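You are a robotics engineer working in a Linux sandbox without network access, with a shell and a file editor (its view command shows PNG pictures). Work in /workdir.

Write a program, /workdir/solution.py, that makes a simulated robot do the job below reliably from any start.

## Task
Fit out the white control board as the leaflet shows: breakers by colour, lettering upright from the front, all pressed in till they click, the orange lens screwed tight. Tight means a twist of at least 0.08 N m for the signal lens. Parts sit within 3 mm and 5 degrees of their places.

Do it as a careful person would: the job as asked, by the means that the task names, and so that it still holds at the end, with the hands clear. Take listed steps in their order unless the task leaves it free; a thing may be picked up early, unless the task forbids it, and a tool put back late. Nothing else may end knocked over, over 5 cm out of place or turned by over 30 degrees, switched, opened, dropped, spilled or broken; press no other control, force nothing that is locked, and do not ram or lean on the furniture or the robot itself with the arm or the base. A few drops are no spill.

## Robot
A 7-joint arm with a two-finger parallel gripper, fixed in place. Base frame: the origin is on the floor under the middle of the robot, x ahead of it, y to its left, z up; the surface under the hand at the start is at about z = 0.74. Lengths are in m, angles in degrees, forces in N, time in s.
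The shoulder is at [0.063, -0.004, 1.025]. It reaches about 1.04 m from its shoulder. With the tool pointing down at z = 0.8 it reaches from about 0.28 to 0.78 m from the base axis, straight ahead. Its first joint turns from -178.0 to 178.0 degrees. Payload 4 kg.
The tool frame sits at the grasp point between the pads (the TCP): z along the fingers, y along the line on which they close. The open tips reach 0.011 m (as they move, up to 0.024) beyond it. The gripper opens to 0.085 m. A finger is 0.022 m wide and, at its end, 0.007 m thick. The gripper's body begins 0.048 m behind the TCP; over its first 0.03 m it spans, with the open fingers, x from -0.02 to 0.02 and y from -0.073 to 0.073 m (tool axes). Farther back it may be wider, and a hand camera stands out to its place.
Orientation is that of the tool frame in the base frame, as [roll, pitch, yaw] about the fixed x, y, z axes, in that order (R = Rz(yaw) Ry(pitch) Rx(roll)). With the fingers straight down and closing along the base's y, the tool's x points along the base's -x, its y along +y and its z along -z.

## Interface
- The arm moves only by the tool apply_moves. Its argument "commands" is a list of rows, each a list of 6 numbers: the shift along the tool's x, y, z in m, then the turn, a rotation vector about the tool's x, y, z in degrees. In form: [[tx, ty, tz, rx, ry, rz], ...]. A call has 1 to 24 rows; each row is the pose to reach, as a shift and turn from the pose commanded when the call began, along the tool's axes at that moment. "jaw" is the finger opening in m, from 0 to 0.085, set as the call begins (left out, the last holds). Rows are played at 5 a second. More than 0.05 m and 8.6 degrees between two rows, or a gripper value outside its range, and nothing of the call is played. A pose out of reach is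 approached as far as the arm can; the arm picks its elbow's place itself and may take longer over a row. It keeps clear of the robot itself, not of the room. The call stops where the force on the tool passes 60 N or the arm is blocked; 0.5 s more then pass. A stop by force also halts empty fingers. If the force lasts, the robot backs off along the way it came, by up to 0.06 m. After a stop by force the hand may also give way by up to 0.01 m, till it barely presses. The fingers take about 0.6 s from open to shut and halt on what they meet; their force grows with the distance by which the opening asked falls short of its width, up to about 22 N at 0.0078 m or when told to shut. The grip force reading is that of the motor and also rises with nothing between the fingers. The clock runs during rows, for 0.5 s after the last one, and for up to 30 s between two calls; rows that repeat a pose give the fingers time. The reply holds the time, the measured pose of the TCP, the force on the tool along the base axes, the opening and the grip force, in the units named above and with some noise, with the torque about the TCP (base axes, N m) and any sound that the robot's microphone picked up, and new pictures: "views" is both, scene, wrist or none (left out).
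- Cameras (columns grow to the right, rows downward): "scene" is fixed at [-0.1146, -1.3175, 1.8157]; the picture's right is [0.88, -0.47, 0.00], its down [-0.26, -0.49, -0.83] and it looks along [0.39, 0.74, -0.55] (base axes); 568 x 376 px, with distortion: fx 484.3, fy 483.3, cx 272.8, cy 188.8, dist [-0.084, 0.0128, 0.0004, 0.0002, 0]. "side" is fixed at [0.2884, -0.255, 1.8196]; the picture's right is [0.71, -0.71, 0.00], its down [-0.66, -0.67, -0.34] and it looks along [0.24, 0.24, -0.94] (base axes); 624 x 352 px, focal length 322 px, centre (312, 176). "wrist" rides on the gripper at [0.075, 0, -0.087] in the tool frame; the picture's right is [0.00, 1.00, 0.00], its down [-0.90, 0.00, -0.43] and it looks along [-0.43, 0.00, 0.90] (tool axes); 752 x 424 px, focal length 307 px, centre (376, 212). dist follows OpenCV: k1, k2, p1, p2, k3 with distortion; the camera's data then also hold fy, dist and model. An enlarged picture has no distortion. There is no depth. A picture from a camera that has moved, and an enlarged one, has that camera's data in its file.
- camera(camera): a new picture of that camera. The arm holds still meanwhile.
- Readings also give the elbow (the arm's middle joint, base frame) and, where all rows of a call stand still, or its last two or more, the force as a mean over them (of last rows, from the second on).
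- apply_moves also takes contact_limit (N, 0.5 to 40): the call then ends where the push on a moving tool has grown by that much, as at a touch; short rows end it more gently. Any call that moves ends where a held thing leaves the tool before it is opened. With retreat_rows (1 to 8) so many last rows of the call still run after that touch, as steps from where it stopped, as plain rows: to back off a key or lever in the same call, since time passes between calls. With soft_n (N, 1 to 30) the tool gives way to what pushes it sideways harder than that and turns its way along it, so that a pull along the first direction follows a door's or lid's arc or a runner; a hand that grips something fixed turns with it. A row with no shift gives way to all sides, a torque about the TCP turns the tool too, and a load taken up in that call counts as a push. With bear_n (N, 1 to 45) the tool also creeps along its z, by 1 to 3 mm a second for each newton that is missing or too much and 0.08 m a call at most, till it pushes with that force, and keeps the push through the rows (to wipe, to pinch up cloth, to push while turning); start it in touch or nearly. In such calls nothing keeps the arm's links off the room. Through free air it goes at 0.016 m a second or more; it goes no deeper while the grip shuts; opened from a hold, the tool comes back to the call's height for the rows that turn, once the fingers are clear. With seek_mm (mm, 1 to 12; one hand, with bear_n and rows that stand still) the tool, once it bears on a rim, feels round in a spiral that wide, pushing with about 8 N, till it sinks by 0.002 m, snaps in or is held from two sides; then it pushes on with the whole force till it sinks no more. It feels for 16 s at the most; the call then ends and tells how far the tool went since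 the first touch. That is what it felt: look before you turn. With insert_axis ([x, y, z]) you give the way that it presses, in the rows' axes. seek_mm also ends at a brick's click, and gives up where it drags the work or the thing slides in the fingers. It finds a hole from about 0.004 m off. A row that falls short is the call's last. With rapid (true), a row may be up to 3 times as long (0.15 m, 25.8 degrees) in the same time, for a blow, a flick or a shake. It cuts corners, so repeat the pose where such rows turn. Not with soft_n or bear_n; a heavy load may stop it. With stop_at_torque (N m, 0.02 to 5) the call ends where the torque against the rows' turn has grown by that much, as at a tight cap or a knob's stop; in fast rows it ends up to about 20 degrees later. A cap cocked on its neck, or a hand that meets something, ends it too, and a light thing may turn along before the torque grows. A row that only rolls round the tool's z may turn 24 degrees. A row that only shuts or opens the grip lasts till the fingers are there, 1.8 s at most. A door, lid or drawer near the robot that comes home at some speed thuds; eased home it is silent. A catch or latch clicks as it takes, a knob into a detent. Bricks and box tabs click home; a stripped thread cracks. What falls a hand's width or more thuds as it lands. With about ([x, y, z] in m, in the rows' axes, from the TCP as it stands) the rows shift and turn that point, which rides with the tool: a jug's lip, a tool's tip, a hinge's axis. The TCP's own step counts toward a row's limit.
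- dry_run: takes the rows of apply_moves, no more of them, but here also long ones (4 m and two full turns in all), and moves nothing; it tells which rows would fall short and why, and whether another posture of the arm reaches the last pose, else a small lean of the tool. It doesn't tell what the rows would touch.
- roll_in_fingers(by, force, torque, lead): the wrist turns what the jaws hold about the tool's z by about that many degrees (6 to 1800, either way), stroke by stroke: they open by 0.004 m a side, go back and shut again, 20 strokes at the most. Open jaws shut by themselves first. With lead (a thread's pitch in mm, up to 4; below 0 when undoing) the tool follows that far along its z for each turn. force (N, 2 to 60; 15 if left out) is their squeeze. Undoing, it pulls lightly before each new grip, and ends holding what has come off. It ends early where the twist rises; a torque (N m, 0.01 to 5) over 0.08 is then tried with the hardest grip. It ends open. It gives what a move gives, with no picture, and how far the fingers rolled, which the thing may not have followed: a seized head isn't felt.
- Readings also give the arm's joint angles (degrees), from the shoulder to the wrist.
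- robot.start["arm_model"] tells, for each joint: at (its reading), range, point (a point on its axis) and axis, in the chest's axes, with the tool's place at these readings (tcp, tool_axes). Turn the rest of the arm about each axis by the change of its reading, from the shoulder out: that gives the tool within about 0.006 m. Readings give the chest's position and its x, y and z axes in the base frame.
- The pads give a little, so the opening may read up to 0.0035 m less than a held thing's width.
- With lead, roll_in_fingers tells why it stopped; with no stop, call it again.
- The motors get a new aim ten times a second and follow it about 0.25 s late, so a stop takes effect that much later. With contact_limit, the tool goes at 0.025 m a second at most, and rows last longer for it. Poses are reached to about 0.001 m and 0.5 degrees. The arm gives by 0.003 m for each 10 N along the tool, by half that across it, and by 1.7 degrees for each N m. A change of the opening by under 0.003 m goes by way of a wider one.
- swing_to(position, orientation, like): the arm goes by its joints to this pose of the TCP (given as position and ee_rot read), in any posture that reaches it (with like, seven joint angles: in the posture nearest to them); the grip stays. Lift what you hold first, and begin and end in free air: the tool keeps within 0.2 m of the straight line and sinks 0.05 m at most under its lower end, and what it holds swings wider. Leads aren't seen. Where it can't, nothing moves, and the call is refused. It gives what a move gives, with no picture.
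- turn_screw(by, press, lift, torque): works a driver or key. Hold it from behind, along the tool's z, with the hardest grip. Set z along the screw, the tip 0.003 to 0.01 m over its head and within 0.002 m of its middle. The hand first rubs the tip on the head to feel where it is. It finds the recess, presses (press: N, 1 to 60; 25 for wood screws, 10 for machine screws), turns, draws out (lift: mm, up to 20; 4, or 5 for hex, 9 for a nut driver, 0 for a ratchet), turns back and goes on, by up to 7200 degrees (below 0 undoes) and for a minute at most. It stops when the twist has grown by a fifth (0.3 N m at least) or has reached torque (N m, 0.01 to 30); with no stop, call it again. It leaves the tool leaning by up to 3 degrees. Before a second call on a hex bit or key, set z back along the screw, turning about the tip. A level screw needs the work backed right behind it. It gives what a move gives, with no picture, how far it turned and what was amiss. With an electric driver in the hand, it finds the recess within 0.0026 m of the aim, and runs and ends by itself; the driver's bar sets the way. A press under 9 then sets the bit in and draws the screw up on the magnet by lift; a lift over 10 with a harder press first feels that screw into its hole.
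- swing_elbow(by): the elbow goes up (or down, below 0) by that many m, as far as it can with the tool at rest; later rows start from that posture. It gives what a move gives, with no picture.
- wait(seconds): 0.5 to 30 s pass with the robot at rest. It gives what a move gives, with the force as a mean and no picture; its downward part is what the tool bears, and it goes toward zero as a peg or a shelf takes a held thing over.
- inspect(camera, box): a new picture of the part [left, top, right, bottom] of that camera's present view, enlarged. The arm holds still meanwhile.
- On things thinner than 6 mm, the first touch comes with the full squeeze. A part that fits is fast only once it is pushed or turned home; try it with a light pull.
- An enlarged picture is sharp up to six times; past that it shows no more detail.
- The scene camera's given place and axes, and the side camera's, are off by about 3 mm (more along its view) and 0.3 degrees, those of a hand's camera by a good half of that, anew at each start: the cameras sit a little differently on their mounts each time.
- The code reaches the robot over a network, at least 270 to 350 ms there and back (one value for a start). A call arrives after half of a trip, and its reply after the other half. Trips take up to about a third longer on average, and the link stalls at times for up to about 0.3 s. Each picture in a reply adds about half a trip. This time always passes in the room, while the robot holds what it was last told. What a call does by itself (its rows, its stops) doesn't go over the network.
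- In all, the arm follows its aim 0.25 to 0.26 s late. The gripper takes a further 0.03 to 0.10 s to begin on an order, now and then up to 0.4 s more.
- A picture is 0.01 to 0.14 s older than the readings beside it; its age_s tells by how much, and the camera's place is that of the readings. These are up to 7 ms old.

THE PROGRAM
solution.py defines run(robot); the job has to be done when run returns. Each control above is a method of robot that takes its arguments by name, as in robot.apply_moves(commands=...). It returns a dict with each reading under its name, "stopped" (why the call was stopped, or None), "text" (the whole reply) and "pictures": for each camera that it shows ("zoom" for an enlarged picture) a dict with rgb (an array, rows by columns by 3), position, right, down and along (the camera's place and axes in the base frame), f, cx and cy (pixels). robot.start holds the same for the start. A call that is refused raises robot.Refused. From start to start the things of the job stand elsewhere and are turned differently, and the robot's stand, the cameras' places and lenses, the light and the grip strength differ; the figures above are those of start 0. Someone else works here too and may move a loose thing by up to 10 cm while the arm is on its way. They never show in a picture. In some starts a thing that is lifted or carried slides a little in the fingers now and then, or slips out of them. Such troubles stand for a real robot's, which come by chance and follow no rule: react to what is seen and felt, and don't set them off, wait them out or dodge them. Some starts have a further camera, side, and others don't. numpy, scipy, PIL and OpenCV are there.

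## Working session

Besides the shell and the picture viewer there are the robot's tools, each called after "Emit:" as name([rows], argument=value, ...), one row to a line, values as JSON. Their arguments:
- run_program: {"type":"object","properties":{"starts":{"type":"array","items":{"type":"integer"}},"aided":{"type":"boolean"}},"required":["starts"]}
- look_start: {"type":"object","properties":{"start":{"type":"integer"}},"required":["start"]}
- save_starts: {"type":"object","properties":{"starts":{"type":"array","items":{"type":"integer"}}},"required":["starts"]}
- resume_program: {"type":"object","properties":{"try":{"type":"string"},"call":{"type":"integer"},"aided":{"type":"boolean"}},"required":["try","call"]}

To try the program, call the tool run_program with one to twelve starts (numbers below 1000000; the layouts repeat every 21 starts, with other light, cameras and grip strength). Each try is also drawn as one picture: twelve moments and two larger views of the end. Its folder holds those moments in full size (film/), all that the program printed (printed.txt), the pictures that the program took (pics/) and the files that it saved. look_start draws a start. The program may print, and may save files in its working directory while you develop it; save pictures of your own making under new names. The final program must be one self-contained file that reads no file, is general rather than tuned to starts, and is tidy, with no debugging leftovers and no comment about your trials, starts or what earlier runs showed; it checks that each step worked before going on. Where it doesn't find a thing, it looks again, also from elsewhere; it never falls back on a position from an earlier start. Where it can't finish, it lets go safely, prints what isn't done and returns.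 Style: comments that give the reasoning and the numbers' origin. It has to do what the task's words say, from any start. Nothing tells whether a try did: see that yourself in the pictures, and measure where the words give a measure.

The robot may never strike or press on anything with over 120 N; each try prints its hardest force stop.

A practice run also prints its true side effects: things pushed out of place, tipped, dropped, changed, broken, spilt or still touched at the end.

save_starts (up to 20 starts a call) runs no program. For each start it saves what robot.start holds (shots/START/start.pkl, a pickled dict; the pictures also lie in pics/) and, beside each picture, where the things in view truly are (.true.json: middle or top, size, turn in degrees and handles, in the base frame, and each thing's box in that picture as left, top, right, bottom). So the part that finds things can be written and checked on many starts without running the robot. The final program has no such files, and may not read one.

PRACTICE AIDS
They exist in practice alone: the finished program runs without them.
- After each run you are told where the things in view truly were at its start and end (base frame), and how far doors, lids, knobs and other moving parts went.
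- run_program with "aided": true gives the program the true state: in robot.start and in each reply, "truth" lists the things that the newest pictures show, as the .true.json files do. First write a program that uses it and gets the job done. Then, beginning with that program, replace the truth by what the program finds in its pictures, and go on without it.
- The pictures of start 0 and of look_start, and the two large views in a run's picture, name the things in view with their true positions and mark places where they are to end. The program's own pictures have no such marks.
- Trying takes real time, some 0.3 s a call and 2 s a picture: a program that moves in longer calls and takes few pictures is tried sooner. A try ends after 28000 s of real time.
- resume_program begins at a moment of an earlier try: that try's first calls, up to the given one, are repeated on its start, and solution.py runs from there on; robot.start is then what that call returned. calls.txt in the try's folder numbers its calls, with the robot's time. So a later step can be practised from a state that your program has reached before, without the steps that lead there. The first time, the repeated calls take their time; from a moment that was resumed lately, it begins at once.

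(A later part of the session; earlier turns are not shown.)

```bash
cd /workdir; cat src/b_models.py src/c_sight.py
```

```text
# ------------------------------------------------------------------ models

# How each surface looks once the picture is balanced so that the grey table
# reads (1, 1, 1): its red, green and blue when lit from above, the spread of
# its hue, and the least and most brightness that shade and gloss give it.
PALETTE = {
    'table': ((1.00, 1.00, 1.00), 0.016, 0.58, 1.25),
    'wood': ((1.36, 1.13, 0.80), 0.022, 0.55, 1.25),
    'white': ((1.70, 1.67, 1.61), 0.020, 0.62, 1.25),
    'black': ((0.45, 0.44, 0.44), 0.030, 0.30, 1.50),
    'grey': ((1.03, 1.04, 1.10), 0.018, 0.40, 1.35),
    'metal': ((1.00, 1.00, 1.02), 0.028, 0.35, 1.80),
    'fins': ((1.00, 1.00, 1.00), 0.028, 0.80, 2.00),
    'red': ((1.32, 0.42, 0.46), 0.060, 0.50, 1.50),
    'orange': ((1.81, 0.91, 0.39), 0.030, 0.22, 1.40),
    'amber': ((1.80, 1.00, 0.20), 0.035, 0.22, 1.45),
    'yellow': ((1.80, 1.51, 0.35), 0.030, 0.22, 1.40),
    'green': ((0.54, 1.26, 0.66), 0.035, 0.18, 1.45),
    'blue': ((0.47, 0.64, 1.45), 0.040, 0.25, 1.50),
    'purple': ((0.80, 0.68, 1.22), 0.028, 0.25, 1.50),
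}
COLOUR = {name: index for index, name in enumerate(PALETTE)}
CORNERS = np.array(list(itertools.product((-1.0, 1.0), repeat=3)))


class Piece:
    """A convex piece of one colour, given by points on its hull.
    A trim piece (port, fin, dot) sits on its part's top face."""

    def __init__(self, colour, cloud, trim=False):
        self.colour, self.cloud, self.trim = COLOUR[colour], np.array(cloud, float), trim
        low, high = self.cloud.min(0), self.cloud.max(0)
        self.centre, self.half = (low + high) / 2, (high - low) / 2
        # Trim counts for more: it alone tells a part's front from its back.
        self.sharp, self.weight = True, 4 if trim else 1


def block(colour, centre, size, radius=0.0, trim=False):
    """A box with its edges rounded."""
    inner = CORNERS * (np.array(size) / 2 - radius)
    if radius:
        octant = unit(np.array(list(itertools.product((0.0, 1.0), repeat=3))[1:]))
        inner = (inner[:, None] + radius * CORNERS[:, None] * octant).reshape(-1, 3)
    return Piece(colour, inner + centre, trim)


def round_piece(colour, x, y, profile, sides=24, trim=False):
    """An upright solid of revolution from (radius, height) pairs."""
    angles = np.arange(sides) * 2 * np.pi / sides
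    return Piece(colour, [(x + r * np.cos(a), y + r * np.sin(a), z)
                          for r, z in profile for a in angles], trim)


class Boxes:
    """Oriented boxes: what can be bumped into, and what hides things."""

    def __init__(self, poses=(), halves=()):
        self.poses = np.reshape(poses, (-1, 4, 4))
        self.halves = np.reshape(halves, (-1, 3))

    @staticmethod
    def round(pieces):
        return Boxes([pose(p=p.centre) for p in pieces], [p.half for p in pieces])

    def __add__(self, other):
        return Boxes(np.r_[self.poses, other.poses], np.r_[self.halves, other.halves])

    def at(self, T):
        return Boxes(T @ self.poses, self.halves)

    def corners(self):
        return place(self.poses, CORNERS * self.halves[:, None])

    def near(self, point, radius):
        local = place(inverse(self.poses), point[None])[:, 0]
        keep = length(np.maximum(np.abs(local) - self.halves, 0)) < radius
        return Boxes(self.poses[keep], self.halves[keep])

    def hide(self, eye, points, shrink):
        """Which points lie behind one of the boxes, each a little shrunk."""
        into = inverse(self.poses)
        start = place(into, eye[None])
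        ray = place(into, points) - start
        ray[ray == 0] = 1e-9
        half = np.maximum(self.halves - shrink, 0)[:, None]
        a, b = (-half - start) / ray, (half - start) / ray
        enter, leave = np.minimum(a, b).max(-1), np.maximum(a, b).min(-1)
        return ((enter < leave) & (enter < 1) & (leave > 0)).any(0)

    def clearance(self, movers, poses, cap=12.0):
        """For each pose of the moving boxes, the least gap to these, up to cap.
        The gap between two boxes is taken along their best separating axis."""
        moved = poses[:, None] @ movers.poses
        extent = (np.abs(moved[..., :3, :3]) @ movers.halves[..., None])[..., 0]
        own_extent = (np.abs(self.poses[:, :3, :3]) @ self.halves[..., None])[..., 0]
        apart = np.abs(moved[:, :, None, :3, 3] - self.poses[:, :3, 3]) - extent[:, :, None] - own_extent
        which, mover, own = np.nonzero(apart.max(-1) < cap)
        relative = inverse(self.poses)[own] @ moved[which, mover]
        theirs = np.swapaxes(relative[:, :3, :3], 1, 2)
        ours = np.broadcast_to(np.eye(3), theirs.shape)
        across = np.cross(ours[:, :, None], theirs[:, None]).reshape(-1, 9, 3)
        axes = np.concatenate([ours, theirs, np.where(length(across)[..., None] > 0.05, unit(across), EZ)], 1)
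        gaps = (np.abs(axes @ relative[:, :3, 3:]) - np.abs(axes) @ self.halves[own][..., None]
                - np.abs(axes @ relative[:, :3, :3]) @ movers.halves[mover][..., None])
        least = np.full(len(poses), cap)
        np.minimum.at(least, which, gaps[..., 0].max(1))
        return least


class Model:
    """A kind of part. Its origin is the middle of the body; z is up and x runs
    along the lettering. Sizes were measured in close pictures."""

    def __init__(self, name, pieces, key, twins):
        self.name, self.pieces, self.key = name, pieces, COLOUR[key]
        self.half = pieces[0].half
        self.boxes = Boxes.round([p for p in pieces if not p.trim])
        self.cloud = np.vstack([p.cloud for p in pieces])
        self.foot, self.top = self.cloud[:, 2].min(), self.cloud[:, 2].max()
        # Turns about z that leave the part looking the same.
        self.twins = pose(about(EZ, np.arange(twins) * 360 / twins))
        self.is_round = twins > 2
        self.spread_spots()

    def spread_spots(self):
        """Spots all over the surface, each with its normal, colour and weight."""
        spots = []
        for piece in self.pieces:
            if self.is_round:
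                spots += self.round_spots(piece)
                continue
            pitch = 3.5 if piece.weight > 1 else max(4.0, length(self.half) / 6.5)
            for axis, sign in [(2, 1)] if piece.trim else itertools.product(range(3), (-1, 1)):
                counts = np.maximum(np.round(2 * piece.half / pitch), 1).astype(int)
                counts[axis] = 1
                cells = 2 * piece.half / counts
                weight = np.prod(np.delete(cells, axis)) * piece.weight
                normal = sign * np.eye(3)[axis]
                for cell in np.ndindex(*counts):
                    spot = piece.centre - piece.half + cells * np.add(cell, 0.5)
                    spot += normal * piece.half
                    probe = spot + 0.2 * normal
                    if not any(np.all(np.abs(probe - other.centre) < other.half)
                               for other in self.pieces):
                        spots.append((*spot, *normal, piece.colour, weight))
        spots = np.array(spots, np.float32)
        self.spots, self.normals = spots[:, :3], spots[:, 3:6]
        self.spot_colours, self.weights = spots[:, 6].astype(int), spots[:, 7]

    @staticmethod
    def round_spots(piece):
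        """The corner points of a round piece serve as its spots."""
        area = 4 * np.pi * piece.half[0] * piece.half[2] / len(piece.cloud[::2])
        return [(*(0.95 * p), *unit(p), piece.colour, area) for p in piece.cloud[::2]]


def module(name, colour, size, ports, key):
    """A box with a row of ports along the front of its top face."""
    pitch = (size[0] - 12) / len(ports)
    trim = [block(port, ((i - (len(ports) - 1) / 2) * pitch, 9 - size[1] / 2, size[2] / 2 + 0.5),
                  (pitch - 3, 9, 1), trim=True) for i, port in enumerate(ports)]
    return Model(name, [block(colour, (0, 0, 0), size, 2.7)] + trim, key, 1)


def controller():
    fins = block('fins', (0, 0, 12), (32, 28, 4), trim=True)
    # Seven fins side by side: a patch to know it by, but no outline to fit.
    fins.sharp, fins.weight = False, 1
    dots = [round_piece('red' if x * y > 0 else 'fins', x, y, [(3.5, 10), (3.5, 11.5)], 12, True)
            for x in (-27, 27) for y in (-8, 8)]
    return Model('speed controller', [block('black', (0, 0, 0), (70, 34, 20), 2.5), fins] + dots,
                 'red', 2)


def breaker(colour):
    return Model(colour + ' breaker',
                 [block(colour, (0, 0, 0), (30, 10, 26), 1.8),
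                  block('metal', (0, 0, -17), (22, 4, 8)),
                  block(colour, (0, 0, -16), (8, 5, 6))], colour, 2)


def lens():
    profile = [(8, -18.5), (16, -18.5), (16, -12), (16, -6.5), (15.6, -1), (15.2, 4), (15, 9),
               (13.2, 13), (9.2, 16.5), (2, 18.5)]
    return Model('signal lens', [round_piece('amber', 0, 0, profile, 25)], 'amber', 12)


COMPUTER = module('computer', 'grey', (84, 56, 24), ('black', 'yellow', 'black', 'green'), 'green')
REGULATOR = module('regulator', 'blue', (44, 32, 20), ('white', 'red'), 'blue')
RADIO = module('radio', 'purple', (70, 44, 20), ('white', 'white', 'black'), 'purple')
LENS, CONTROLLER = lens(), controller()
ORANGE, GREEN, YELLOW = (breaker(colour) for colour in ('orange', 'green', 'yellow'))
BREAKERS = (ORANGE, GREEN, YELLOW)

# The board's frame has its origin on the white plate under the middle of the
# power block, x away from the side marked FRONT and y to the left.
PLATE_Z, WOOD_TOP, TABLE_TOP = 759.0, -8.0, -19.0
FRAME_HEIGHT, SLOT_TOP, SOCKET = 6.0, 22.0, (126.0, -143.0)


class Seat:
    """Where a part is to go: its pose there and the height of the rim that its
    foot has to pass, both in the board's frame. The kinds are frame, slot and
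    socket, and holder and bench for setting things aside."""

    def __init__(self, kind, model, x, y, foot, rim, R=np.eye(3)):
        self.kind, self.model, self.foot, self.rim = kind, model, foot, rim
        self.pose = pose(R, (x, y, foot - (model.cloud @ R[2]).min()))

    def __str__(self):
        return '%s for the %s at (%.0f, %.0f)' % (self.model.name, self.kind, *self.pose[:2, 3])


def leaflet_steps():
    """The leaflet's steps in their order, with its plan of breaker colours.
    Lettering runs along -y, which is upright from the front."""
    def framed(model, x, y):
        return Seat('frame', model, x, y, 0.5, FRAME_HEIGHT, about(EZ, -90))

    def slotted(model, *spots):
        return [Seat('slot', model, x, y, 14.5, SLOT_TOP) for x, y in spots]

    return ([framed(COMPUTER, 126, 122), framed(REGULATOR, 126, 32), framed(RADIO, 126, -52),
             Seat('socket', LENS, *SOCKET, 13, 26)]
            + [framed(CONTROLLER, x, y) for x in (32, -34) for y in (122, -122)]
            + slotted(ORANGE, (30, 39), (30, -39), (-30, 39), (-30, -39))
            + slotted(GREEN, (30, 13), (-30, -13))
            + slotted(YELLOW, (30, -13), (-30, 13)))


def holder_seats(model):
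    return [Seat('holder', model, x, y, WOOD_TOP + 2, WOOD_TOP + 10) for x, y in HOLDERS]


SEATS = leaflet_steps()
# The breakers come in holders on the wood, four on either side of the plate.
HOLDERS = [(-68, side * y) for side in (1, -1) for y in (235, 275, 315, 355)]
BREAKER_SPOTS = np.array([seat.pose for seat in holder_seats(ORANGE) + SEATS if seat.model in BREAKERS])


def frame_walls(seat):
    """A frame's four walls: 3 mm thick, 0.3 mm off the part, chamfered inside."""
    half = seat.model.half[1::-1] + 0.3
    section = [(0, 0), (3, 0), (3, FRAME_HEIGHT), (1.2, FRAME_HEIGHT), (0, FRAME_HEIGHT - 1.8)]
    walls = []
    for axis, sign in itertools.product((0, 1), (-1, 1)):
        cloud = np.array([(sign * (half[axis] + out), end * (half[1 - axis] + 3), z)
                          for out, z in section for end in (-1, 1)])
        walls.append(Piece('black', cloud[:, [axis, 1 - axis, 2]] + [*seat.pose[:2, 3], 0]))
    return walls


WOOD = block('wood', (40, 0, -13.5), (300, 800, 11))
PLATE = block('white', (46, 0, -4), (228, 360, 8))
# Black on white, these give the sharpest edges that the board has.
LANDMARKS = ([wall for seat in SEATS if seat.kind == 'frame' for wall in frame_walls(seat)]
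             + [block('black', (0, 0, 6), (112, 112, 12), 2.0)])
FITTINGS = ([block('black', (*seat.pose[:2, 3], 17), (32.4, 14.6, 10))
             for seat in SEATS if seat.model in BREAKERS]
            + [block('black', (x, y, -3), (32.4, 14.6, 10)) for x, y in HOLDERS]
            + [round_piece('black', *SOCKET, [(18, 0), (18, 11)]),
               round_piece('black', *SOCKET, [(10, 11), (10, 19)]),
               round_piece('white', *SOCKET, [(5, 19), (5, 26)])])
FIXTURES = [WOOD, PLATE] + LANDMARKS + FITTINGS


def finger_tip(opening):
    """How far the tips reach past the TCP. They swing on 57.5 mm links, which
    gives the stated 11 mm when open and 24 mm when shut."""
    return 11 + np.sqrt(57.5 ** 2 - (opening / 2 - 5.7) ** 2) - 44


def span(x, y, z):
    """Centre and half size of the box between three pairs of bounds."""
    bounds = np.array([x, y, z], float)
    return bounds.mean(1), np.abs(bounds[:, 1] - bounds[:, 0]) / 2


def finger_boxes(opening):
    """Tip, pad and knuckle of either finger, in the tool's frame."""
    tip, inner = finger_tip(opening), opening / 2
    spans = [span((-wide, wide), (side * inner, side * (inner + thick)), z)
             for side in (-1, 1) for wide, thick, z in (
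                 (11, 7, (tip - 6.5, tip)), (11, 13, (tip - 38, tip - 6.5)),
                 (17, 22, (tip - 46, tip - 38)), (20, 33, (tip - 62, tip - 46)))]
    return Boxes([pose(p=c) for c, _ in spans], [h for _, h in spans])


def hand_boxes(opening):
    """The fingers, the gripper's body, the wrist and the camera."""
    spans = [span((-20, 20), (-73, 73), (-78, -48)), span((-46, 46), (-46, 46), (-300, -70)),
             span((-56, -30), (-18, 18), (-125, -83)), span((40, 100), (-47, 47), (-180, -78))]
    return finger_boxes(opening) + Boxes([pose(p=c) for c, _ in spans], [h for _, h in spans])


# ------------------------------------------------------------------- sight

HIDDEN, UNKNOWN = len(PALETTE), len(PALETTE) + 1
LEVELS, LEVEL_STEP = 64, 0.04
# Gloss mixes white into the coloured plastics: its share, and how unlikely that is.
GLOSS = ((0.0, 0.0), (0.1, 0.3), (0.25, 0.6), (0.45, 0.9), (0.65, 1.3))


def colour_table():
    """Log-likelihood of every quantised colour for every surface. The floor
    keeps glints, print and blur from counting for too much."""
    rgb = (np.indices((LEVELS,) * 3).reshape(3, -1).T + 0.5) * LEVEL_STEP

    def hue(c):
        return np.stack([c[..., 0] - c[..., 1], c[..., 1] - c[..., 2]], -1) \
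            / (c.sum(-1, keepdims=True) + 0.15)

    seen, bright = hue(rgb), rgb.mean(1)
    table = np.zeros((len(PALETTE) + 2, len(rgb)), np.float32)
    table[:len(PALETTE)] = -4
    for index, (pure, spread, least, most) in enumerate(PALETTE.values()):
        # Pictures are gamma coded, and it is light that mixes.
        light = np.array(pure) ** 2.2
        for gloss, cost in GLOSS if index > COLOUR['red'] else GLOSS[:1]:
            colour = (light + gloss * (light.mean() - light)) ** (1 / 2.2)
            shade = np.log(bright / colour.mean())
            off = np.maximum(np.maximum(np.log(least + gloss) - shade, shade - np.log(most + gloss / 2)), 0)
            # Grain and quantising blur the hue of dark pixels most, and cameras
            # differ by about a fifth in how strong they show a colour.
            wide = np.hypot(spread * (1 - 0.8 * gloss), 0.012 / bright)
            shift, strength = seen - hue(colour), length(hue(colour))
            paler = shift @ unit(hue(colour))
            miss = ((length(shift) ** 2 - paler ** 2) / wide ** 2
                    + paler ** 2 / (wide ** 2 + (0.2 * strength) ** 2))
            table[index] = np.maximum(table[index], -0.5 * miss - 0.5 * (off / 0.1) ** 2 - cost)
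    # A second half serves where red is burnt out and may truly be any higher.
    cube = table.reshape(len(table), LEVELS, -1)
    burnt = np.maximum.accumulate(cube[:, ::-1], axis=1)[:, ::-1]
    return np.c_[table, burnt.reshape(table.shape)]


LIKELIHOOD = colour_table()


def hull(uv):
    return cv2.convexHull(uv.astype(np.float32), returnPoints=False)[:, 0]


class View:
    """One picture of the hand camera. Its place is taken from the TCP reading
    and the mount, which the board calibrates, rather than as given."""

    def __init__(self, picture, tool, opening, mount):
        self.rgb, self.f = picture['rgb'], picture['f']
        self.middle = np.array([picture['cx'], picture['cy']]) - 0.5
        self.size = np.array(self.rgb.shape[1::-1])
        self.tool, self.opening = tool, opening
        self.anchor = pose(camera_axes(picture), tool[:3, 3])
        self.remount(mount)
        self.fingers = np.zeros(self.rgb.shape[:2], np.uint8)
        palm = Boxes(pose(p=(0, 0, -55)), (20, 60, 20))
        for corners in (finger_boxes(opening) + palm).at(tool).corners():
            self.fill(self.fingers, corners, 1)

    def remount(self, mount):
        self.pose = self.anchor @ mount
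        self.eye = self.pose[:3, 3]
        lens = np.array([[self.f, 0, self.middle[0]], [0, self.f, self.middle[1]], [0, 0, 1]])
        self.matrix = lens @ inverse(self.pose)[:3]

    def project(self, points):
        """Pixel (column, row) and depth."""
        p = points @ self.matrix[:, :3].T + self.matrix[:, 3]
        depth = np.maximum(p[..., 2], 1.0)
        return p[..., :2] / depth[..., None], depth

    def rays(self, uv):
        """Directions of pixels, one unit deep."""
        flat = (uv - self.middle) / self.f
        return flat @ self.pose[:3, :2].T + self.pose[:3, 2]

    def on_level(self, uv, z):
        rays = self.rays(uv)
        return self.eye + rays * ((z - self.eye[2]) / np.minimum(rays[..., 2], -1e-3))[..., None]

    def shows(self, uv, margin=2):
        inside = np.all((uv >= margin) & (uv <= self.size - 1 - margin), -1)
        u, v = np.moveaxis(np.clip(np.round(uv), 0, self.size - 1).astype(int), -1, 0)
        return inside & (self.fingers[v, u] == 0)

    def fill(self, canvas, cloud, value):
        uv, depth = self.project(cloud)
        if depth.min() > 5:
            cv2.fillConvexPoly(canvas, np.round(uv[hull(uv)] * 8).astype(np.int32),
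                               int(value), shift=3)

    def sample(self, image, uv):
        uv = uv.astype(np.float32)
        return cv2.remap(image, uv[..., 0], uv[..., 1], cv2.INTER_LINEAR,
                         borderMode=cv2.BORDER_REPLICATE)

    def settle(self, board, leaflet, tint):
        """Work out what the picture would show without loose parts, and take
        its exposure from that. Returns the colour of the table in it."""
        self.scenery = np.full(self.rgb.shape[:2], COLOUR['table'], np.uint8)
        grid = np.indices(self.scenery.shape)[::-1].transpose(1, 2, 0)
        spot = place(inverse(board), self.on_level(grid, board[2, 3] + TABLE_TOP))
        self.scenery[(np.abs(spot[..., 1]) > 580) | (np.abs(spot[..., 0] - 15) > 380)] = HIDDEN
        self.scenery[np.all(np.abs(spot[..., :2] - WOOD.centre[:2]) < WOOD.half[:2], -1)] = COLOUR['wood']
        for piece in FIXTURES:
            self.fill(self.scenery, place(board, piece.cloud), piece.colour)
        for corners in leaflet.corners():
            self.fill(self.scenery, corners, UNKNOWN)
        self.scenery[self.fingers > 0] = HIDDEN
        labels, rgb = self.scenery[::4, ::4], self.rgb[::4, ::4]
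        plain = labels <= COLOUR['white']
        known = np.array([entry[0] for entry in PALETTE.values()])
        ratios = rgb[plain] / known[labels[plain]] if plain.sum() > 200 else np.full((1, 3), 130.0)
        # The plate is often burnt out, which spoils its hue.
        hues = ratios[labels[plain] != COLOUR['white']] if tint is None else tint[None]
        tint = np.median(hues / np.maximum(hues.mean(1, keepdims=True), 1), axis=0)
        tint = tint / tint.mean()
        smooth = cv2.GaussianBlur(self.rgb.astype(np.float32), (0, 0), 0.6)
        exposure = (tint * np.median(ratios.mean(1))).astype(np.float32)
        self.image, self.burnt = smooth / exposure, 240 / exposure[0]
        self.codes = self.encode(self.image)
        return tint

    def encode(self, colours):
        """The columns of LIKELIHOOD that these colours fall in."""
        red, green, blue = np.moveaxis(np.clip(colours / LEVEL_STEP, 0, LEVELS - 1).astype(np.int32), -1, 0)
        return (((colours[..., 0] > self.burnt) * LEVELS + red) * LEVELS + green) * LEVELS + blue


def camera_axes(picture):
    u, _, vt = np.linalg.svd(np.c_[picture['right'], picture['down'], picture['along']])
    return u @ vt


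def outline(view, pieces, T, spacing):
    """Points on the visible outlines of the pieces, in the model's frame, with
    their outward normals in the picture and their colours."""
    eye = place(inverse(T), view.eye[None])[0]
    drawn = []
    for piece in pieces:
        uv, depth = view.project(place(T, piece.cloud))
        seen_from_above = eye[2] - piece.centre[2] > 0.2 * length(eye)
        if depth.min() < 20 or (piece.trim and not seen_from_above):
            continue
        ring = hull(uv)
        if len(ring) > 2:
            sides = uv[np.roll(ring, -1)] - uv[ring]
            drawn.append((piece, ring, uv[ring], unit(sides[:, ::-1] * [1, -1]), length(sides),
                          spacing * view.f / depth.mean()))
    found = []
    for piece, ring, corners, normals, sides, step in drawn:
        if not piece.sharp:
            continue
        ends = np.cumsum(sides)
        marks = np.linspace(0, ends[-1], max(int(ends[-1] / max(step, 2)), 8), endpoint=False)
        side = np.searchsorted(ends, marks, 'right')
        t = 1 - (ends[side] - marks) / sides[side]
        a, b = piece.cloud[ring[side]], piece.cloud[np.roll(ring, -1)[side]]
        points = a + (b - a) * t[:, None]
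        outside = view.project(place(T, points))[0] + normals[side]
        keep = view.shows(outside)
        for other, _, other_corners, other_normals, _, _ in drawn:
            if other is not piece and (other.trim or not piece.trim):
                offsets = outside @ other_normals.T - np.sum(other_corners * other_normals, 1)
                keep &= offsets.max(1) > 0.5
        found.append(np.c_[points, normals[side], np.full(len(side), piece.colour)][keep])
    found = np.vstack(found + [np.zeros((0, 6))])
    return found[:, :3], found[:, 3:5], found[:, 5].astype(int)


def find_edges(view, uv, normals, colours, reach):
    """Along each normal, the offset in pixels to the nearest strong step that
    has the right colour inside, and how far that step is to be trusted."""
    step = max(0.5, reach / 16)
    rise, clear = 2, 4
    count = int(np.ceil(reach / step)) + 1
    offsets = np.arange(-count - clear, count + clear + 1) * step
    profile = view.sample(view.image, uv[:, None] + normals[:, None] * offsets[:, None])
    fits = LIKELIHOOD[colours[:, None], view.encode(profile)]

    def at(values, by):
        return values[:, clear + by:values.shape[1] - clear + by]

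    slope = length(at(profile, rise) - at(profile, -rise))
    inside, outside = at(fits, -clear), at(fits, clear)
    belief = np.exp(0.4 * inside) / (1 + np.exp(-2 * (inside - outside)))
    score = np.minimum(slope, 0.3 + 0.1 * slope) * belief
    score *= np.exp(-0.5 * (offsets[clear:-clear] / reach) ** 2)
    peak = (slope[:, 1:-1] >= slope[:, :-2]) & (slope[:, 1:-1] > slope[:, 2:])
    score = score[:, 1:-1] * peak
    best, rows = score.argmax(1) + 1, np.arange(len(uv))
    before, top, after = (slope[rows, best + by] for by in (-1, 0, 1))
    between = np.clip(0.5 * (before - after) / np.minimum(before - 2 * top + after, -1e-6), -1, 1)
    trust = np.clip((score[rows, best - 1] - 0.015) / 0.1, 0, 1)
    return offsets[clear + best] + between * step, trust


def edge_terms(view, pieces, T, reach, blockers, spacing):
    """For outline points: where they are, how their pixel offset to the edge
    found changes as they move, that offset, and a robust weight."""
    points, normals, colours = outline(view, pieces, T, spacing)
    points = place(T, points)
    keep = ~blockers.hide(view.eye, points, 0.5)
    points, normals, colours = points[keep], normals[keep], colours[keep]
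    if not len(points):
        return points, points, np.zeros(0), np.zeros(0), np.zeros(0)
    uv, depth = view.project(points)
    scale = view.f / np.median(depth)
    window = max(reach * scale, 2.0)
    # Rounded edges darken, so outlines show about 0.2 mm inside the true ones.
    offset, trust = find_edges(view, uv - 0.2 * scale * normals, normals, colours, window)
    slant = np.sum(normals * (uv - view.middle), 1) / view.f
    slope = (np.c_[normals, -slant] @ view.pose[:3, :3].T) * (view.f / depth)[:, None]
    # Neither the pixels nor the models are better than this.
    noise = np.hypot(0.35, 0.15 * scale)
    agrees = trust / (1 + (offset / max(noise, window / 3)) ** 2) ** 2
    return points, slope, offset, agrees / noise ** 2, agrees


def motion_columns(points, slope, origin):
    return np.c_[slope, np.radians(np.cross(points - origin, slope))]
```

```bash
cd /workdir; cat src/d_board.py src/e_parts.py
```

```text
# --------------------------------------------------------------- the board

def spot_board(view):
    """The board's rough pose, by matching a drawing of it at every turn against
    the picture laid flat on the plate's level. Also returns the correlation."""
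    cell, reach = 4.0, 232
    xs, ys = np.arange(150, 1150, cell), np.arange(-750, 750, cell)
    grid = np.stack(np.broadcast_arrays(xs[:, None], ys, PLATE_Z + 3), -1)
    uv = view.project(grid)[0]
    # Blue sets the plate apart from the wood better than brightness does.
    flat = view.sample(cv2.GaussianBlur(view.rgb[..., 2].astype(np.float32), (0, 0), 1.2), uv)
    seen = view.shows(uv)
    flat[~seen] = np.median(flat[seen])
    best = (-1.0, None)
    for yaw in np.arange(-180, 180, 4.0):
        drawing = np.full((4 * reach // 2 + 4,) * 2, 0.45, np.float32)
        for piece in [PLATE] + LANDMARKS + FITTINGS[-3:-2]:
            corners = ((piece.cloud - PLATE.centre) @ about(EZ, yaw).T)[:, 1::-1] + reach + 2
            cv2.fillConvexPoly(drawing, np.round(corners[hull(corners)]).astype(np.int32),
                               1.0 if piece is PLATE else 0.25)
        drawing = cv2.resize(drawing, None, fx=1 / cell, fy=1 / cell, interpolation=cv2.INTER_AREA)
        _, score, _, (col, row) = cv2.minMaxLoc(
            cv2.matchTemplate(flat, cv2.GaussianBlur(drawing, (0, 0), 0.8), cv2.TM_CCOEFF_NORMED))
        if score > best[0]:
            middle = np.array([xs[row] + reach, ys[col] + reach, PLATE_Z])
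            best = (score, pose(about(EZ, yaw), middle) @ pose(p=PLATE.centre * [-1, -1, 0]))
    return best


def calibrate(views, board, mount):
    """Fit the board's pose and the camera's mount together to the board's
    edges. Turning the hand between views is what tells the two apart.
    Also returns the share of edge points that agree."""
    # Priors: the stated error of the mount; the board lies level on the table.
    firmness = 1 / np.array([50, 50, 1, 0.01, 0.01, 10, 3, 3, 3, 0.3, 0.3, 0.3]) ** 2
    total = np.zeros(12)
    total[2] = board[2, 3] - PLATE_Z
    for reach in (10, 8, 6, 4, 3, 2, 2, 1.5, 1.5, 1.5):
        normal, pull, shares = np.diag(firmness), -firmness * total, []
        for view in views:
            view.remount(mount)
            points, slope, offset, weight, agrees = edge_terms(view, LANDMARKS, board, reach, Boxes(), 6)
            of_camera = -motion_columns(points, slope, view.eye).reshape(-1, 2, 3) @ view.anchor[:3, :3]
            J = np.c_[motion_columns(points, slope, board[:3, 3]), of_camera.reshape(-1, 6)]
            # Neighbouring points share their errors; a tenth of them count.
            normal += 0.1 * (J.T * weight) @ J
            pull += 0.1 * (J.T * weight) @ offset
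            shares += list(agrees)
        step = np.linalg.solve(normal, pull)
        total += step
        board, mount = nudged(board, step[:6]), nudged(mount, step[6:])
    for view in views:
        view.remount(mount)
    return board, mount, np.mean(shares) if shares else 0.0


def find_leaflet(views, board):
    """The leaflet as boxes. The card is 420 mm wide and leans back by 31 degrees
    from a line 215 mm behind the power block; how far to the side it stands is
    read from the steps in brightness at its two edges."""
    card = pose(about(EY, 31), (215, 0, TABLE_TOP))
    shifts, heights = np.arange(-90, 91, 2.0), np.arange(10, 170, 8.0)
    steps = np.zeros(len(shifts))
    for view, side in itertools.product(views, (-1, 1)):
        bright = []
        for half_width in (206, 214):
            points = np.stack(np.broadcast_arrays(0, shifts[:, None] + side * half_width, heights), -1)
            uv = view.project(place(board @ card, points))[0]
            bright.append(np.where(view.shows(uv), view.sample(view.image, uv).mean(-1), np.nan))
        steps += np.clip(np.nan_to_num(bright[0] - bright[1]), -0.3, 0.3).sum(1)
    middle = shifts[steps.argmax()]
    return Boxes([card @ pose(p=(2, middle, 165)), pose(p=(315, middle, TABLE_TOP))],
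                 [(8, 215, 165), (95, 215, 6)]).at(board)


# --------------------------------------------------------- the loose parts

# The 24 ways to lay a box on one of its faces with its edges along the axes.
BOX_TURNS = np.round(Rotation.create_group('O').as_matrix())
# Upright, on a long side, on an end, and the same three turned over.
SIDES = turn([(0, 0, 0), (90, 0, 0), (0, 90, 0), (180, 0, 0), (-90, 0, 0), (0, -90, 0)])
# A pose that reaches into a fixture loses up to this much merit. Holders and
# slots count as solid, so a breaker that stands properly in one gets it back.
MOST_CLASH = 0.8


def evidence(model, poses, scenes):
    """For each pose: how much better the pictures are explained with the part
    there than without it, and how well its colours fit (0 to 1).
    A scene is a view with the surfaces that it would show without the part."""
    poses = poses.astype(np.float32)
    spots = np.c_[model.spots, np.ones(len(model.spots), np.float32)].T
    gain, fitting, seen = np.zeros((3, len(poses)))
    for view, labels in scenes:
        p = ((view.matrix.astype(np.float32) @ poses).reshape(-1, 4) @ spots).reshape(len(poses), 3, -1)
        depth = np.maximum(p[:, 2], 1)
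        u, v = (p[:, 0] / depth + 0.5).astype(np.int32), (p[:, 1] / depth + 0.5).astype(np.int32)
        inside = (u > 0) & (u < view.size[0]) & (v > 0) & (v < view.size[1])
        index = np.where(inside, v * view.size[0] + u, 0)
        eye = place(inverse(poses), view.eye[None])[:, 0].astype(np.float32)
        facing = (eye @ model.normals.T - np.sum(model.spots * model.normals, 1)) / length(eye)[:, None]
        label, code = labels.ravel()[index], view.codes.ravel()[index]
        weight = np.maximum(facing, 0) * model.weights * (inside & (label != HIDDEN))
        fit = LIKELIHOOD[model.spot_colours, code]
        # The scenery counts a little less, so that a wrong colour always costs.
        better = fit - 0.7 * LIKELIHOOD[label, code]
        # The black fittings may well stand in front of the part.
        better = np.where(label == COLOUR['black'], np.maximum(better, -1), better)
        gain += np.sum(weight * better, 1)
        fitting += np.sum(weight * (fit > -3), 1)
        seen += weight.sum(1)
    return gain, fitting / np.maximum(seen, 1)


def climb(poses, score, rng, steps, axes=np.eye(3)):
    """Random search from many poses at once, with steps of about the given six
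    sizes along the axes. Each keeps its best variant, the steps shrink, and the
    worse half drops out."""
    values = score(poses)
    for count, scale in ((16, 1.0), (8, 0.6), (4, 0.35), (2, 0.18)):
        order = np.argsort(-values)[:count]
        poses, values = poses[order], values[order]
        for _ in range(np.count_nonzero(steps) // 2 + 1):
            moves = rng.normal(size=(len(poses), 200 // count, 6)) * scale * steps
            moves *= rng.random(moves.shape) < 0.6
            tried = pose(turn(moves[..., 3:] @ axes.T) @ poses[:, None, :3, :3],
                         poses[:, None, :3, 3] + moves[..., :3] @ axes.T)
            marks = score(tried.reshape(-1, 4, 4)).reshape(len(poses), -1)
            rows, best = np.arange(len(poses)), marks.argmax(1)
            gains = marks[rows, best] > values
            poses[gains], values[gains] = tried[rows, best][gains], marks[rows, best][gains]
    return poses[values.argmax()], values.max()


def firm(*sigmas):
    """Information matrix of a pose known to these three mm and three degrees."""
    return np.diag(1 / np.array(sigmas, float) ** 2)


def refine(model, prior, firmness, views, blockers, reaches=(4, 3, 2, 1.5, 1, 1)):
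    """Fit a pose to the edges in the views, sought within the given reaches (mm).
    Returns the pose and the share of outline points that lie on an edge."""
    T = prior
    agreeing = np.zeros(0)
    for reach in reaches:
        away = np.r_[T[:3, 3] - prior[:3, 3], turn_vector(T[:3, :3] @ prior[:3, :3].T)]
        normal, pull, agreeing = firmness.copy(), -firmness @ away, np.zeros(0)
        for view in views:
            points, slope, offset, weight, agrees = edge_terms(view, model.pieces, T, reach, blockers, 2)
            J = motion_columns(points, slope, T[:3, 3])
            normal += 0.2 * (J.T * weight) @ J
            pull += 0.2 * (J.T * weight) @ offset
            agreeing = np.r_[agreeing, agrees]
        T = nudged(T, np.linalg.solve(normal, pull))
    return T, (np.mean(agreeing > 0.3) if len(agreeing) > 12 else 0.0)


class Part:
    def __init__(self, model, T, views):
        self.model, self.pose, self.views = model, T, views
        # The seat that it is fast in, how often it has been set down, and whether
        # pressing it has been tried.
        self.seat, self.stops, self.pressed = None, 0, False

    def boxes(self):
        return self.model.boxes.at(self.pose)

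    @property
    def centre(self):
        return self.pose[:3, 3]


class World:
    """What is known of the bench: the board, the leaflet and the parts."""

    def __init__(self, board, leaflet):
        self.board, self.leaflet, self.parts = board, leaflet, []
        table = Boxes(pose(p=(0, 0, TABLE_TOP - 50)), (900, 900, 50))
        self.fixed = (table + Boxes.round(FIXTURES)).at(board) + leaflet
        self.rng = np.random.default_rng(0)

    def loose(self):
        return [part for part in self.parts if not part.seat]

    def obstacles(self, *but):
        return sum((part.boxes() for part in self.parts if part not in but), self.fixed)

    def floor(self, points):
        """Height of the flat surface under each point."""
        local = place(inverse(self.board), points)
        level = np.full(points.shape[:-1], TABLE_TOP)
        for piece in (WOOD, PLATE, LANDMARKS[-1]):
            over = np.all(np.abs(local[..., :2] - piece.centre[:2]) < piece.half[:2], -1)
            level[over] = piece.centre[2] + piece.half[2]
        return level + self.board[2, 3]

    def headroom(self, model, poses):
        """How far a part in each pose is above resting on something flat."""
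        feet = model.cloud[::3] if model.is_round else np.vstack(model.boxes.corners())
        points = place(poses, feet)
        return (points[..., 2] - self.floor(points)).min(-1)

    def scenes(self, views, but=None):
        """The views, each with the pixels of the known parts marked as hidden."""
        scenes = [(view, view.scenery.copy()) for view in views]
        for part in self.parts:
            if part is not but:
                grown = place(part.pose, CORNERS * (part.model.half + 1) if not part.model.is_round
                              else part.model.cloud * 1.1)
                for view, labels in scenes:
                    view.fill(labels, grown, HIDDEN)
                    view.fill(labels, place(part.pose, part.model.pieces[-1].cloud), HIDDEN)
        return scenes

    @staticmethod
    def best_views(views, point, count):
        """The nearest views that show a point."""
        showing = [view for view in views if view.shows(view.project(point)[0], 6)]
        return sorted(showing, key=lambda view: view.project(point)[1] / view.f)[:count]

    def blobs(self, colour, views):
        """Patches of a colour that nothing known explains: (view, pixel, point)."""
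        found = []
        for view, labels in self.scenes(views):
            fit = LIKELIHOOD[colour][view.codes]
            mask = (fit > -2.5) & (fit > LIKELIHOOD[labels, view.codes] + 1.5) & (labels < HIDDEN)
            _, _, stats, middles = cv2.connectedComponentsWithStats(mask.astype(np.uint8))
            for area, uv in zip(stats[1:, cv2.CC_STAT_AREA], middles[1:]):
                point = view.on_level(uv, self.board[2, 3] + 10)
                scale = view.project(point)[1] / view.f
                # Half a dot of a controller is the least that is worth a try.
                least = 12 if colour == COLOUR['red'] else 60
                if area >= 4 and area * scale ** 2 > least:
                    found.append((area / scale, view, uv, point))
        return [entry[1:] for entry in sorted(found, key=lambda entry: -entry[0])]

    def rest(self, model, poses, eye):
        """The poses slid along the line of sight till they touch the bench."""
        for _ in range(2):
            sight = poses[..., :3, 3] - eye
            poses = shifted(poses, sight * (self.headroom(model, poses) / -sight[..., 2])[..., None])
        return poses

    def guesses(self, model, colour, view, uv, count=1500):
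        """Poses at any turn in which some spot of that colour falls on the pixel."""
        rng = self.rng
        upright = rng.random(count) < (0.3 if model in BREAKERS else 0.7)
        laid = np.where(upright[:, None, None], np.eye(3), BOX_TURNS[rng.integers(24, size=count)])
        tips = rng.normal(size=(count, 3)) * [1, 1, 0] * rng.choice([0, 8, 25], (count, 1))
        R = turn(tips) @ about(EZ, rng.uniform(0, 360, count)) @ laid
        spots = model.spots[model.spot_colours == colour]
        arm = (R @ spots[rng.integers(len(spots), size=count), :, None])[..., 0]
        return self.rest(model, pose(R, view.on_level(uv, self.board[2, 3] + 10) - arm), view.eye)

    def scorer(self, model, scenes):
        area = model.weights.sum() / 4 * len(scenes)

        def score(poses):
            gap = self.headroom(model, poses)
            # Nothing sinks into the bench, little rests above it, and few
            # parts end up on their heads.
            doubt = (0.1 * np.maximum(-gap - 2, 0) + 0.02 * np.maximum(gap - 2, 0)
                     + 0.5 * (poses[:, 2, 2] < (-0.5 if model in BREAKERS else 0.5)))
            return evidence(model, poses, scenes)[0] / area - doubt
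        return score

    def tilted(self, model, T, eye):
        """Stances at the tilt of T: with the lowest corner on the bench and, if
        it seems too high for that, lying on something else."""
        loose = firm(5, 5, 5, 8, 8, 8)
        corners = model.boxes.at(T).corners().reshape(-1, 3)
        lowest = corners[(corners[:, 2] - self.floor(corners)).argmin()]
        touch = motion_columns(lowest[None], EZ[None], T[:3, 3])
        return ([(self.rest(model, T, eye), loose + touch.T @ touch, 0.0)]
                + [(T, loose, -0.15)] * bool(self.headroom(model, T) > 3))

    def flat(self, model, T, eye):
        """The stance on the face of T that is most nearly down. The lens can't
        stay tilted and seldom lies, though its outline hardly shows either."""
        axis = np.abs(T[2, :3]).argmax()
        level = turned(T, turn(swing(T[:3, axis] * np.sign(T[2, axis]), EZ)), T[:3, 3])
        return (self.rest(model, level, eye), firm(5, 5, 0.3, 0.2, 0.2, 8),
                0.6 if model.is_round and axis == 2 else 0.25)

    def wedged(self, model, T):
        """The stance of a breaker that leans in a holder or slot, if T is near one."""
        feet = place(np.r_[T[None], self.board @ BREAKER_SPOTS], model.foot * EZ[None])[:, 0]
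        shifts = feet[1:] - feet[0]
        shift = shifts[length(shifts).argmin()]
        pivot = motion_columns(np.tile(feet[0], (3, 1)), np.eye(3), T[:3, 3])
        near = model in BREAKERS and length(shift) < 10 and T[2, 2] > 0.8
        return [(shifted(T, shift + 0.5 * EZ), firm(9, 9, 9, 8, 8, 2) + pivot.T @ pivot, MOST_CLASH)] * bool(near)

    def stances(self, model, poses, score, eye):
        """Ways in which the part may rest, found from some rough poses, as
        (pose, firmness, credit). The less freedom, the more credit."""
        loose, _ = climb(poses, score, self.rng, np.array([4, 4, 4, 12, 12, 12]))
        # A box has nearly the same outline when turned over, so try that too.
        flips = self.rest(model, loose @ pose(BOX_TURNS), eye)
        loose, best = climb(np.r_[loose[None], flips], score, self.rng, np.array([2, 2, 2, 6, 6, 6]))
        found = self.tilted(model, loose, eye) + self.tilted(model, poses[score(poses).argmax()], eye)
        yaws = about(EZ, np.arange(0, 360, 7.5))
        for side in SIDES[:3 if len(model.twins) > 1 else None]:
            flats = self.rest(model, pose(yaws @ side, loose[:3, 3]), eye)
            if side[2, 2] > 0.5 or score(flats).max() > best - 1:
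                found.append(self.flat(model, climb(flats, score, self.rng, np.array([3, 3, 0, 0, 0, 6]))[0], eye))
        centres = np.array([stance[0][:3, 3] for stance in found])
        for spot in self.board @ BREAKER_SPOTS if model in BREAKERS else ():
            if length(centres - spot[:3, 3]).min() < 12:
                found.append((spot, firm(0.4, 0.4, 0.3, 0.5, 0.5, 1), 0.45 + MOST_CLASH))
        return found

    def fit(self, model, poses, views, but=None):
        """The best fit that can be reached from some rough poses:
        (merit, part), or None if it doesn't look like such a part."""
        scenes, eye = self.scenes(views, but), views[0].eye
        score, obstacles = self.scorer(model, scenes), self.obstacles(but)

        def judge(rough, firmness, credit):
            T, share = refine(model, rough, firmness, views, obstacles.near(rough[:3, 3], 90))
            depth = -self.fixed.clearance(model.boxes, T[None])[0]
            return score(T[None])[0] + 2 * share + credit - np.clip(0.2 * (depth - 1.5), 0, MOST_CLASH), share, T, credit

        results = [judge(*stance) for stance in self.stances(model, poses, score, eye)]
        sharpest = max(results, key=lambda result: result[1])[2]
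        results += [judge(*stance) for stance in [self.flat(model, sharpest, eye)] + self.wedged(model, sharpest)]
        merit, share, T, credit = max(results, key=lambda result: result[0])
        if 0.25 < share < 0.65 and merit > 1:
            # A poor outline often means that the tilt is wrong.
            rocked = T @ pose(turn([(a, 0, 0) for a in (-30, -12, 12, 30)] + [(0, -12, 0), (0, 12, 0)]))
            results += [judge(*self.tilted(model, rough, eye)[0]) for rough in rocked]
            merit, share, T, credit = max(results, key=lambda result: result[0])
        colours = evidence(model, T[None], scenes)[1][0]
        self.last = (merit, share, colours, credit); self.all = results
        return (merit, Part(model, T, views)) if share > 0.4 and colours > 0.5 else None

    def missing(self, model):
        return (sum(seat.model is model for seat in SEATS)
                - sum(part.model is model for part in self.parts))

    def search(self, model, views, colour=None):
        """Add parts of this kind that the views show and that aren't known yet."""
        colour = model.key if colour is None else colour
        while self.missing(model):
            tried, fits = [], []
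            for view, uv, point in self.blobs(colour, views):
                claimed = any(length(point - part.centre) < length(model.half) for _, part in fits)
                if claimed or any(length(point - other) < 15 for other in tried) or len(tried) > 11:
                    continue
                tried.append(point)
                result = self.fit(model, self.guesses(model, colour, view, uv),
                                  self.best_views(views, point, 3) or [view])
                fits += [result] if result else []
            taken = []
            for _, part in sorted(fits, key=lambda result: -result[0]):
                apart = all(length(part.centre - other.centre) > 2.5 * model.half.min() for other in taken)
                if apart and self.missing(model):
                    taken.append(part)
                    self.parts.append(part)
            if not taken:
                return

    def agreement(self, part, T, view):
        """How well one view bears out a part in a pose, or None if too little shows.
        Colours and outline together give about 3 if it is there, and less than
        0 if it is gone; the black controllers give 1.5."""
        blockers = self.obstacles(part).near(T[:3, 3], 90)
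        points = place(T, part.model.spots[part.model.normals @ T[2, :3] > 0.3])
        if np.mean(view.shows(view.project(points)[0]) & ~blockers.hide(view.eye, points, 0.5)) < 0.5:
            return None
        _, share = refine(part.model, T, firm(0.7, 0.7, 0.7, 1, 1, 1), [view], blockers, (1.5, 1))
        return min(self.scorer(part.model, self.scenes([view], part))(T[None])[0], 6 * share - 0.8) + 2 * share

    def refit(self, part, view):
        """Fit a part again with a new view. The earlier views help with the depth,
        unless the new one contradicts them. False if it isn't there."""
        found = []
        for views, credit in (([view] + part.views[:2], 0.6), ([view], 0.0))[not part.views:]:
            result = self.fit(part.model, part.pose[None], views, part)
            mark = result and self.agreement(part, result[1].pose, view)
            if mark and mark > 0.7:
                found.append((mark + credit, result[1]))
        if found:
            best = max(found, key=lambda entry: entry[0])[1]
            part.pose, part.views = best.pose, best.views
        return bool(found)

    def review(self, view, but=None, near=None):
        """Follow up loose parts that are no longer quite where they were seen,
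        and any that are close to a place of trouble."""
        for part in self.loose():
            if part is but or length(part.centre - view.eye) > 450:
                continue
            mark = self.agreement(part, part.pose, view)
            troubled = near is not None and length((part.centre - near)[:2]) < 50
            if mark is not None and (mark < 1 or troubled) and not self.refit(part, view) and mark < 0:
                self.parts.remove(part)

    def sitting_in(self, seat):
        """The loose part that is in a seat, but perhaps not yet home; or None."""
        for part in self.loose():
            homes = self.board @ seat.pose @ seat.model.twins
            off = part.centre - homes[0, :3, 3]
            if (part.model is seat.model and length(off[:2]) < 4 and off[2] < 12
                    and min(difference(part.pose, home)[1] for home in homes) < (25 if part.model.is_round else 12)):
                return part
        return None

    def search_all(self, views):
        for model in KINDS:
            self.search(model, views)


# Big parts first, since their ports and the lens share the breakers' colours.
KINDS = (COMPUTER, RADIO, REGULATOR, LENS, CONTROLLER) + BREAKERS
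```

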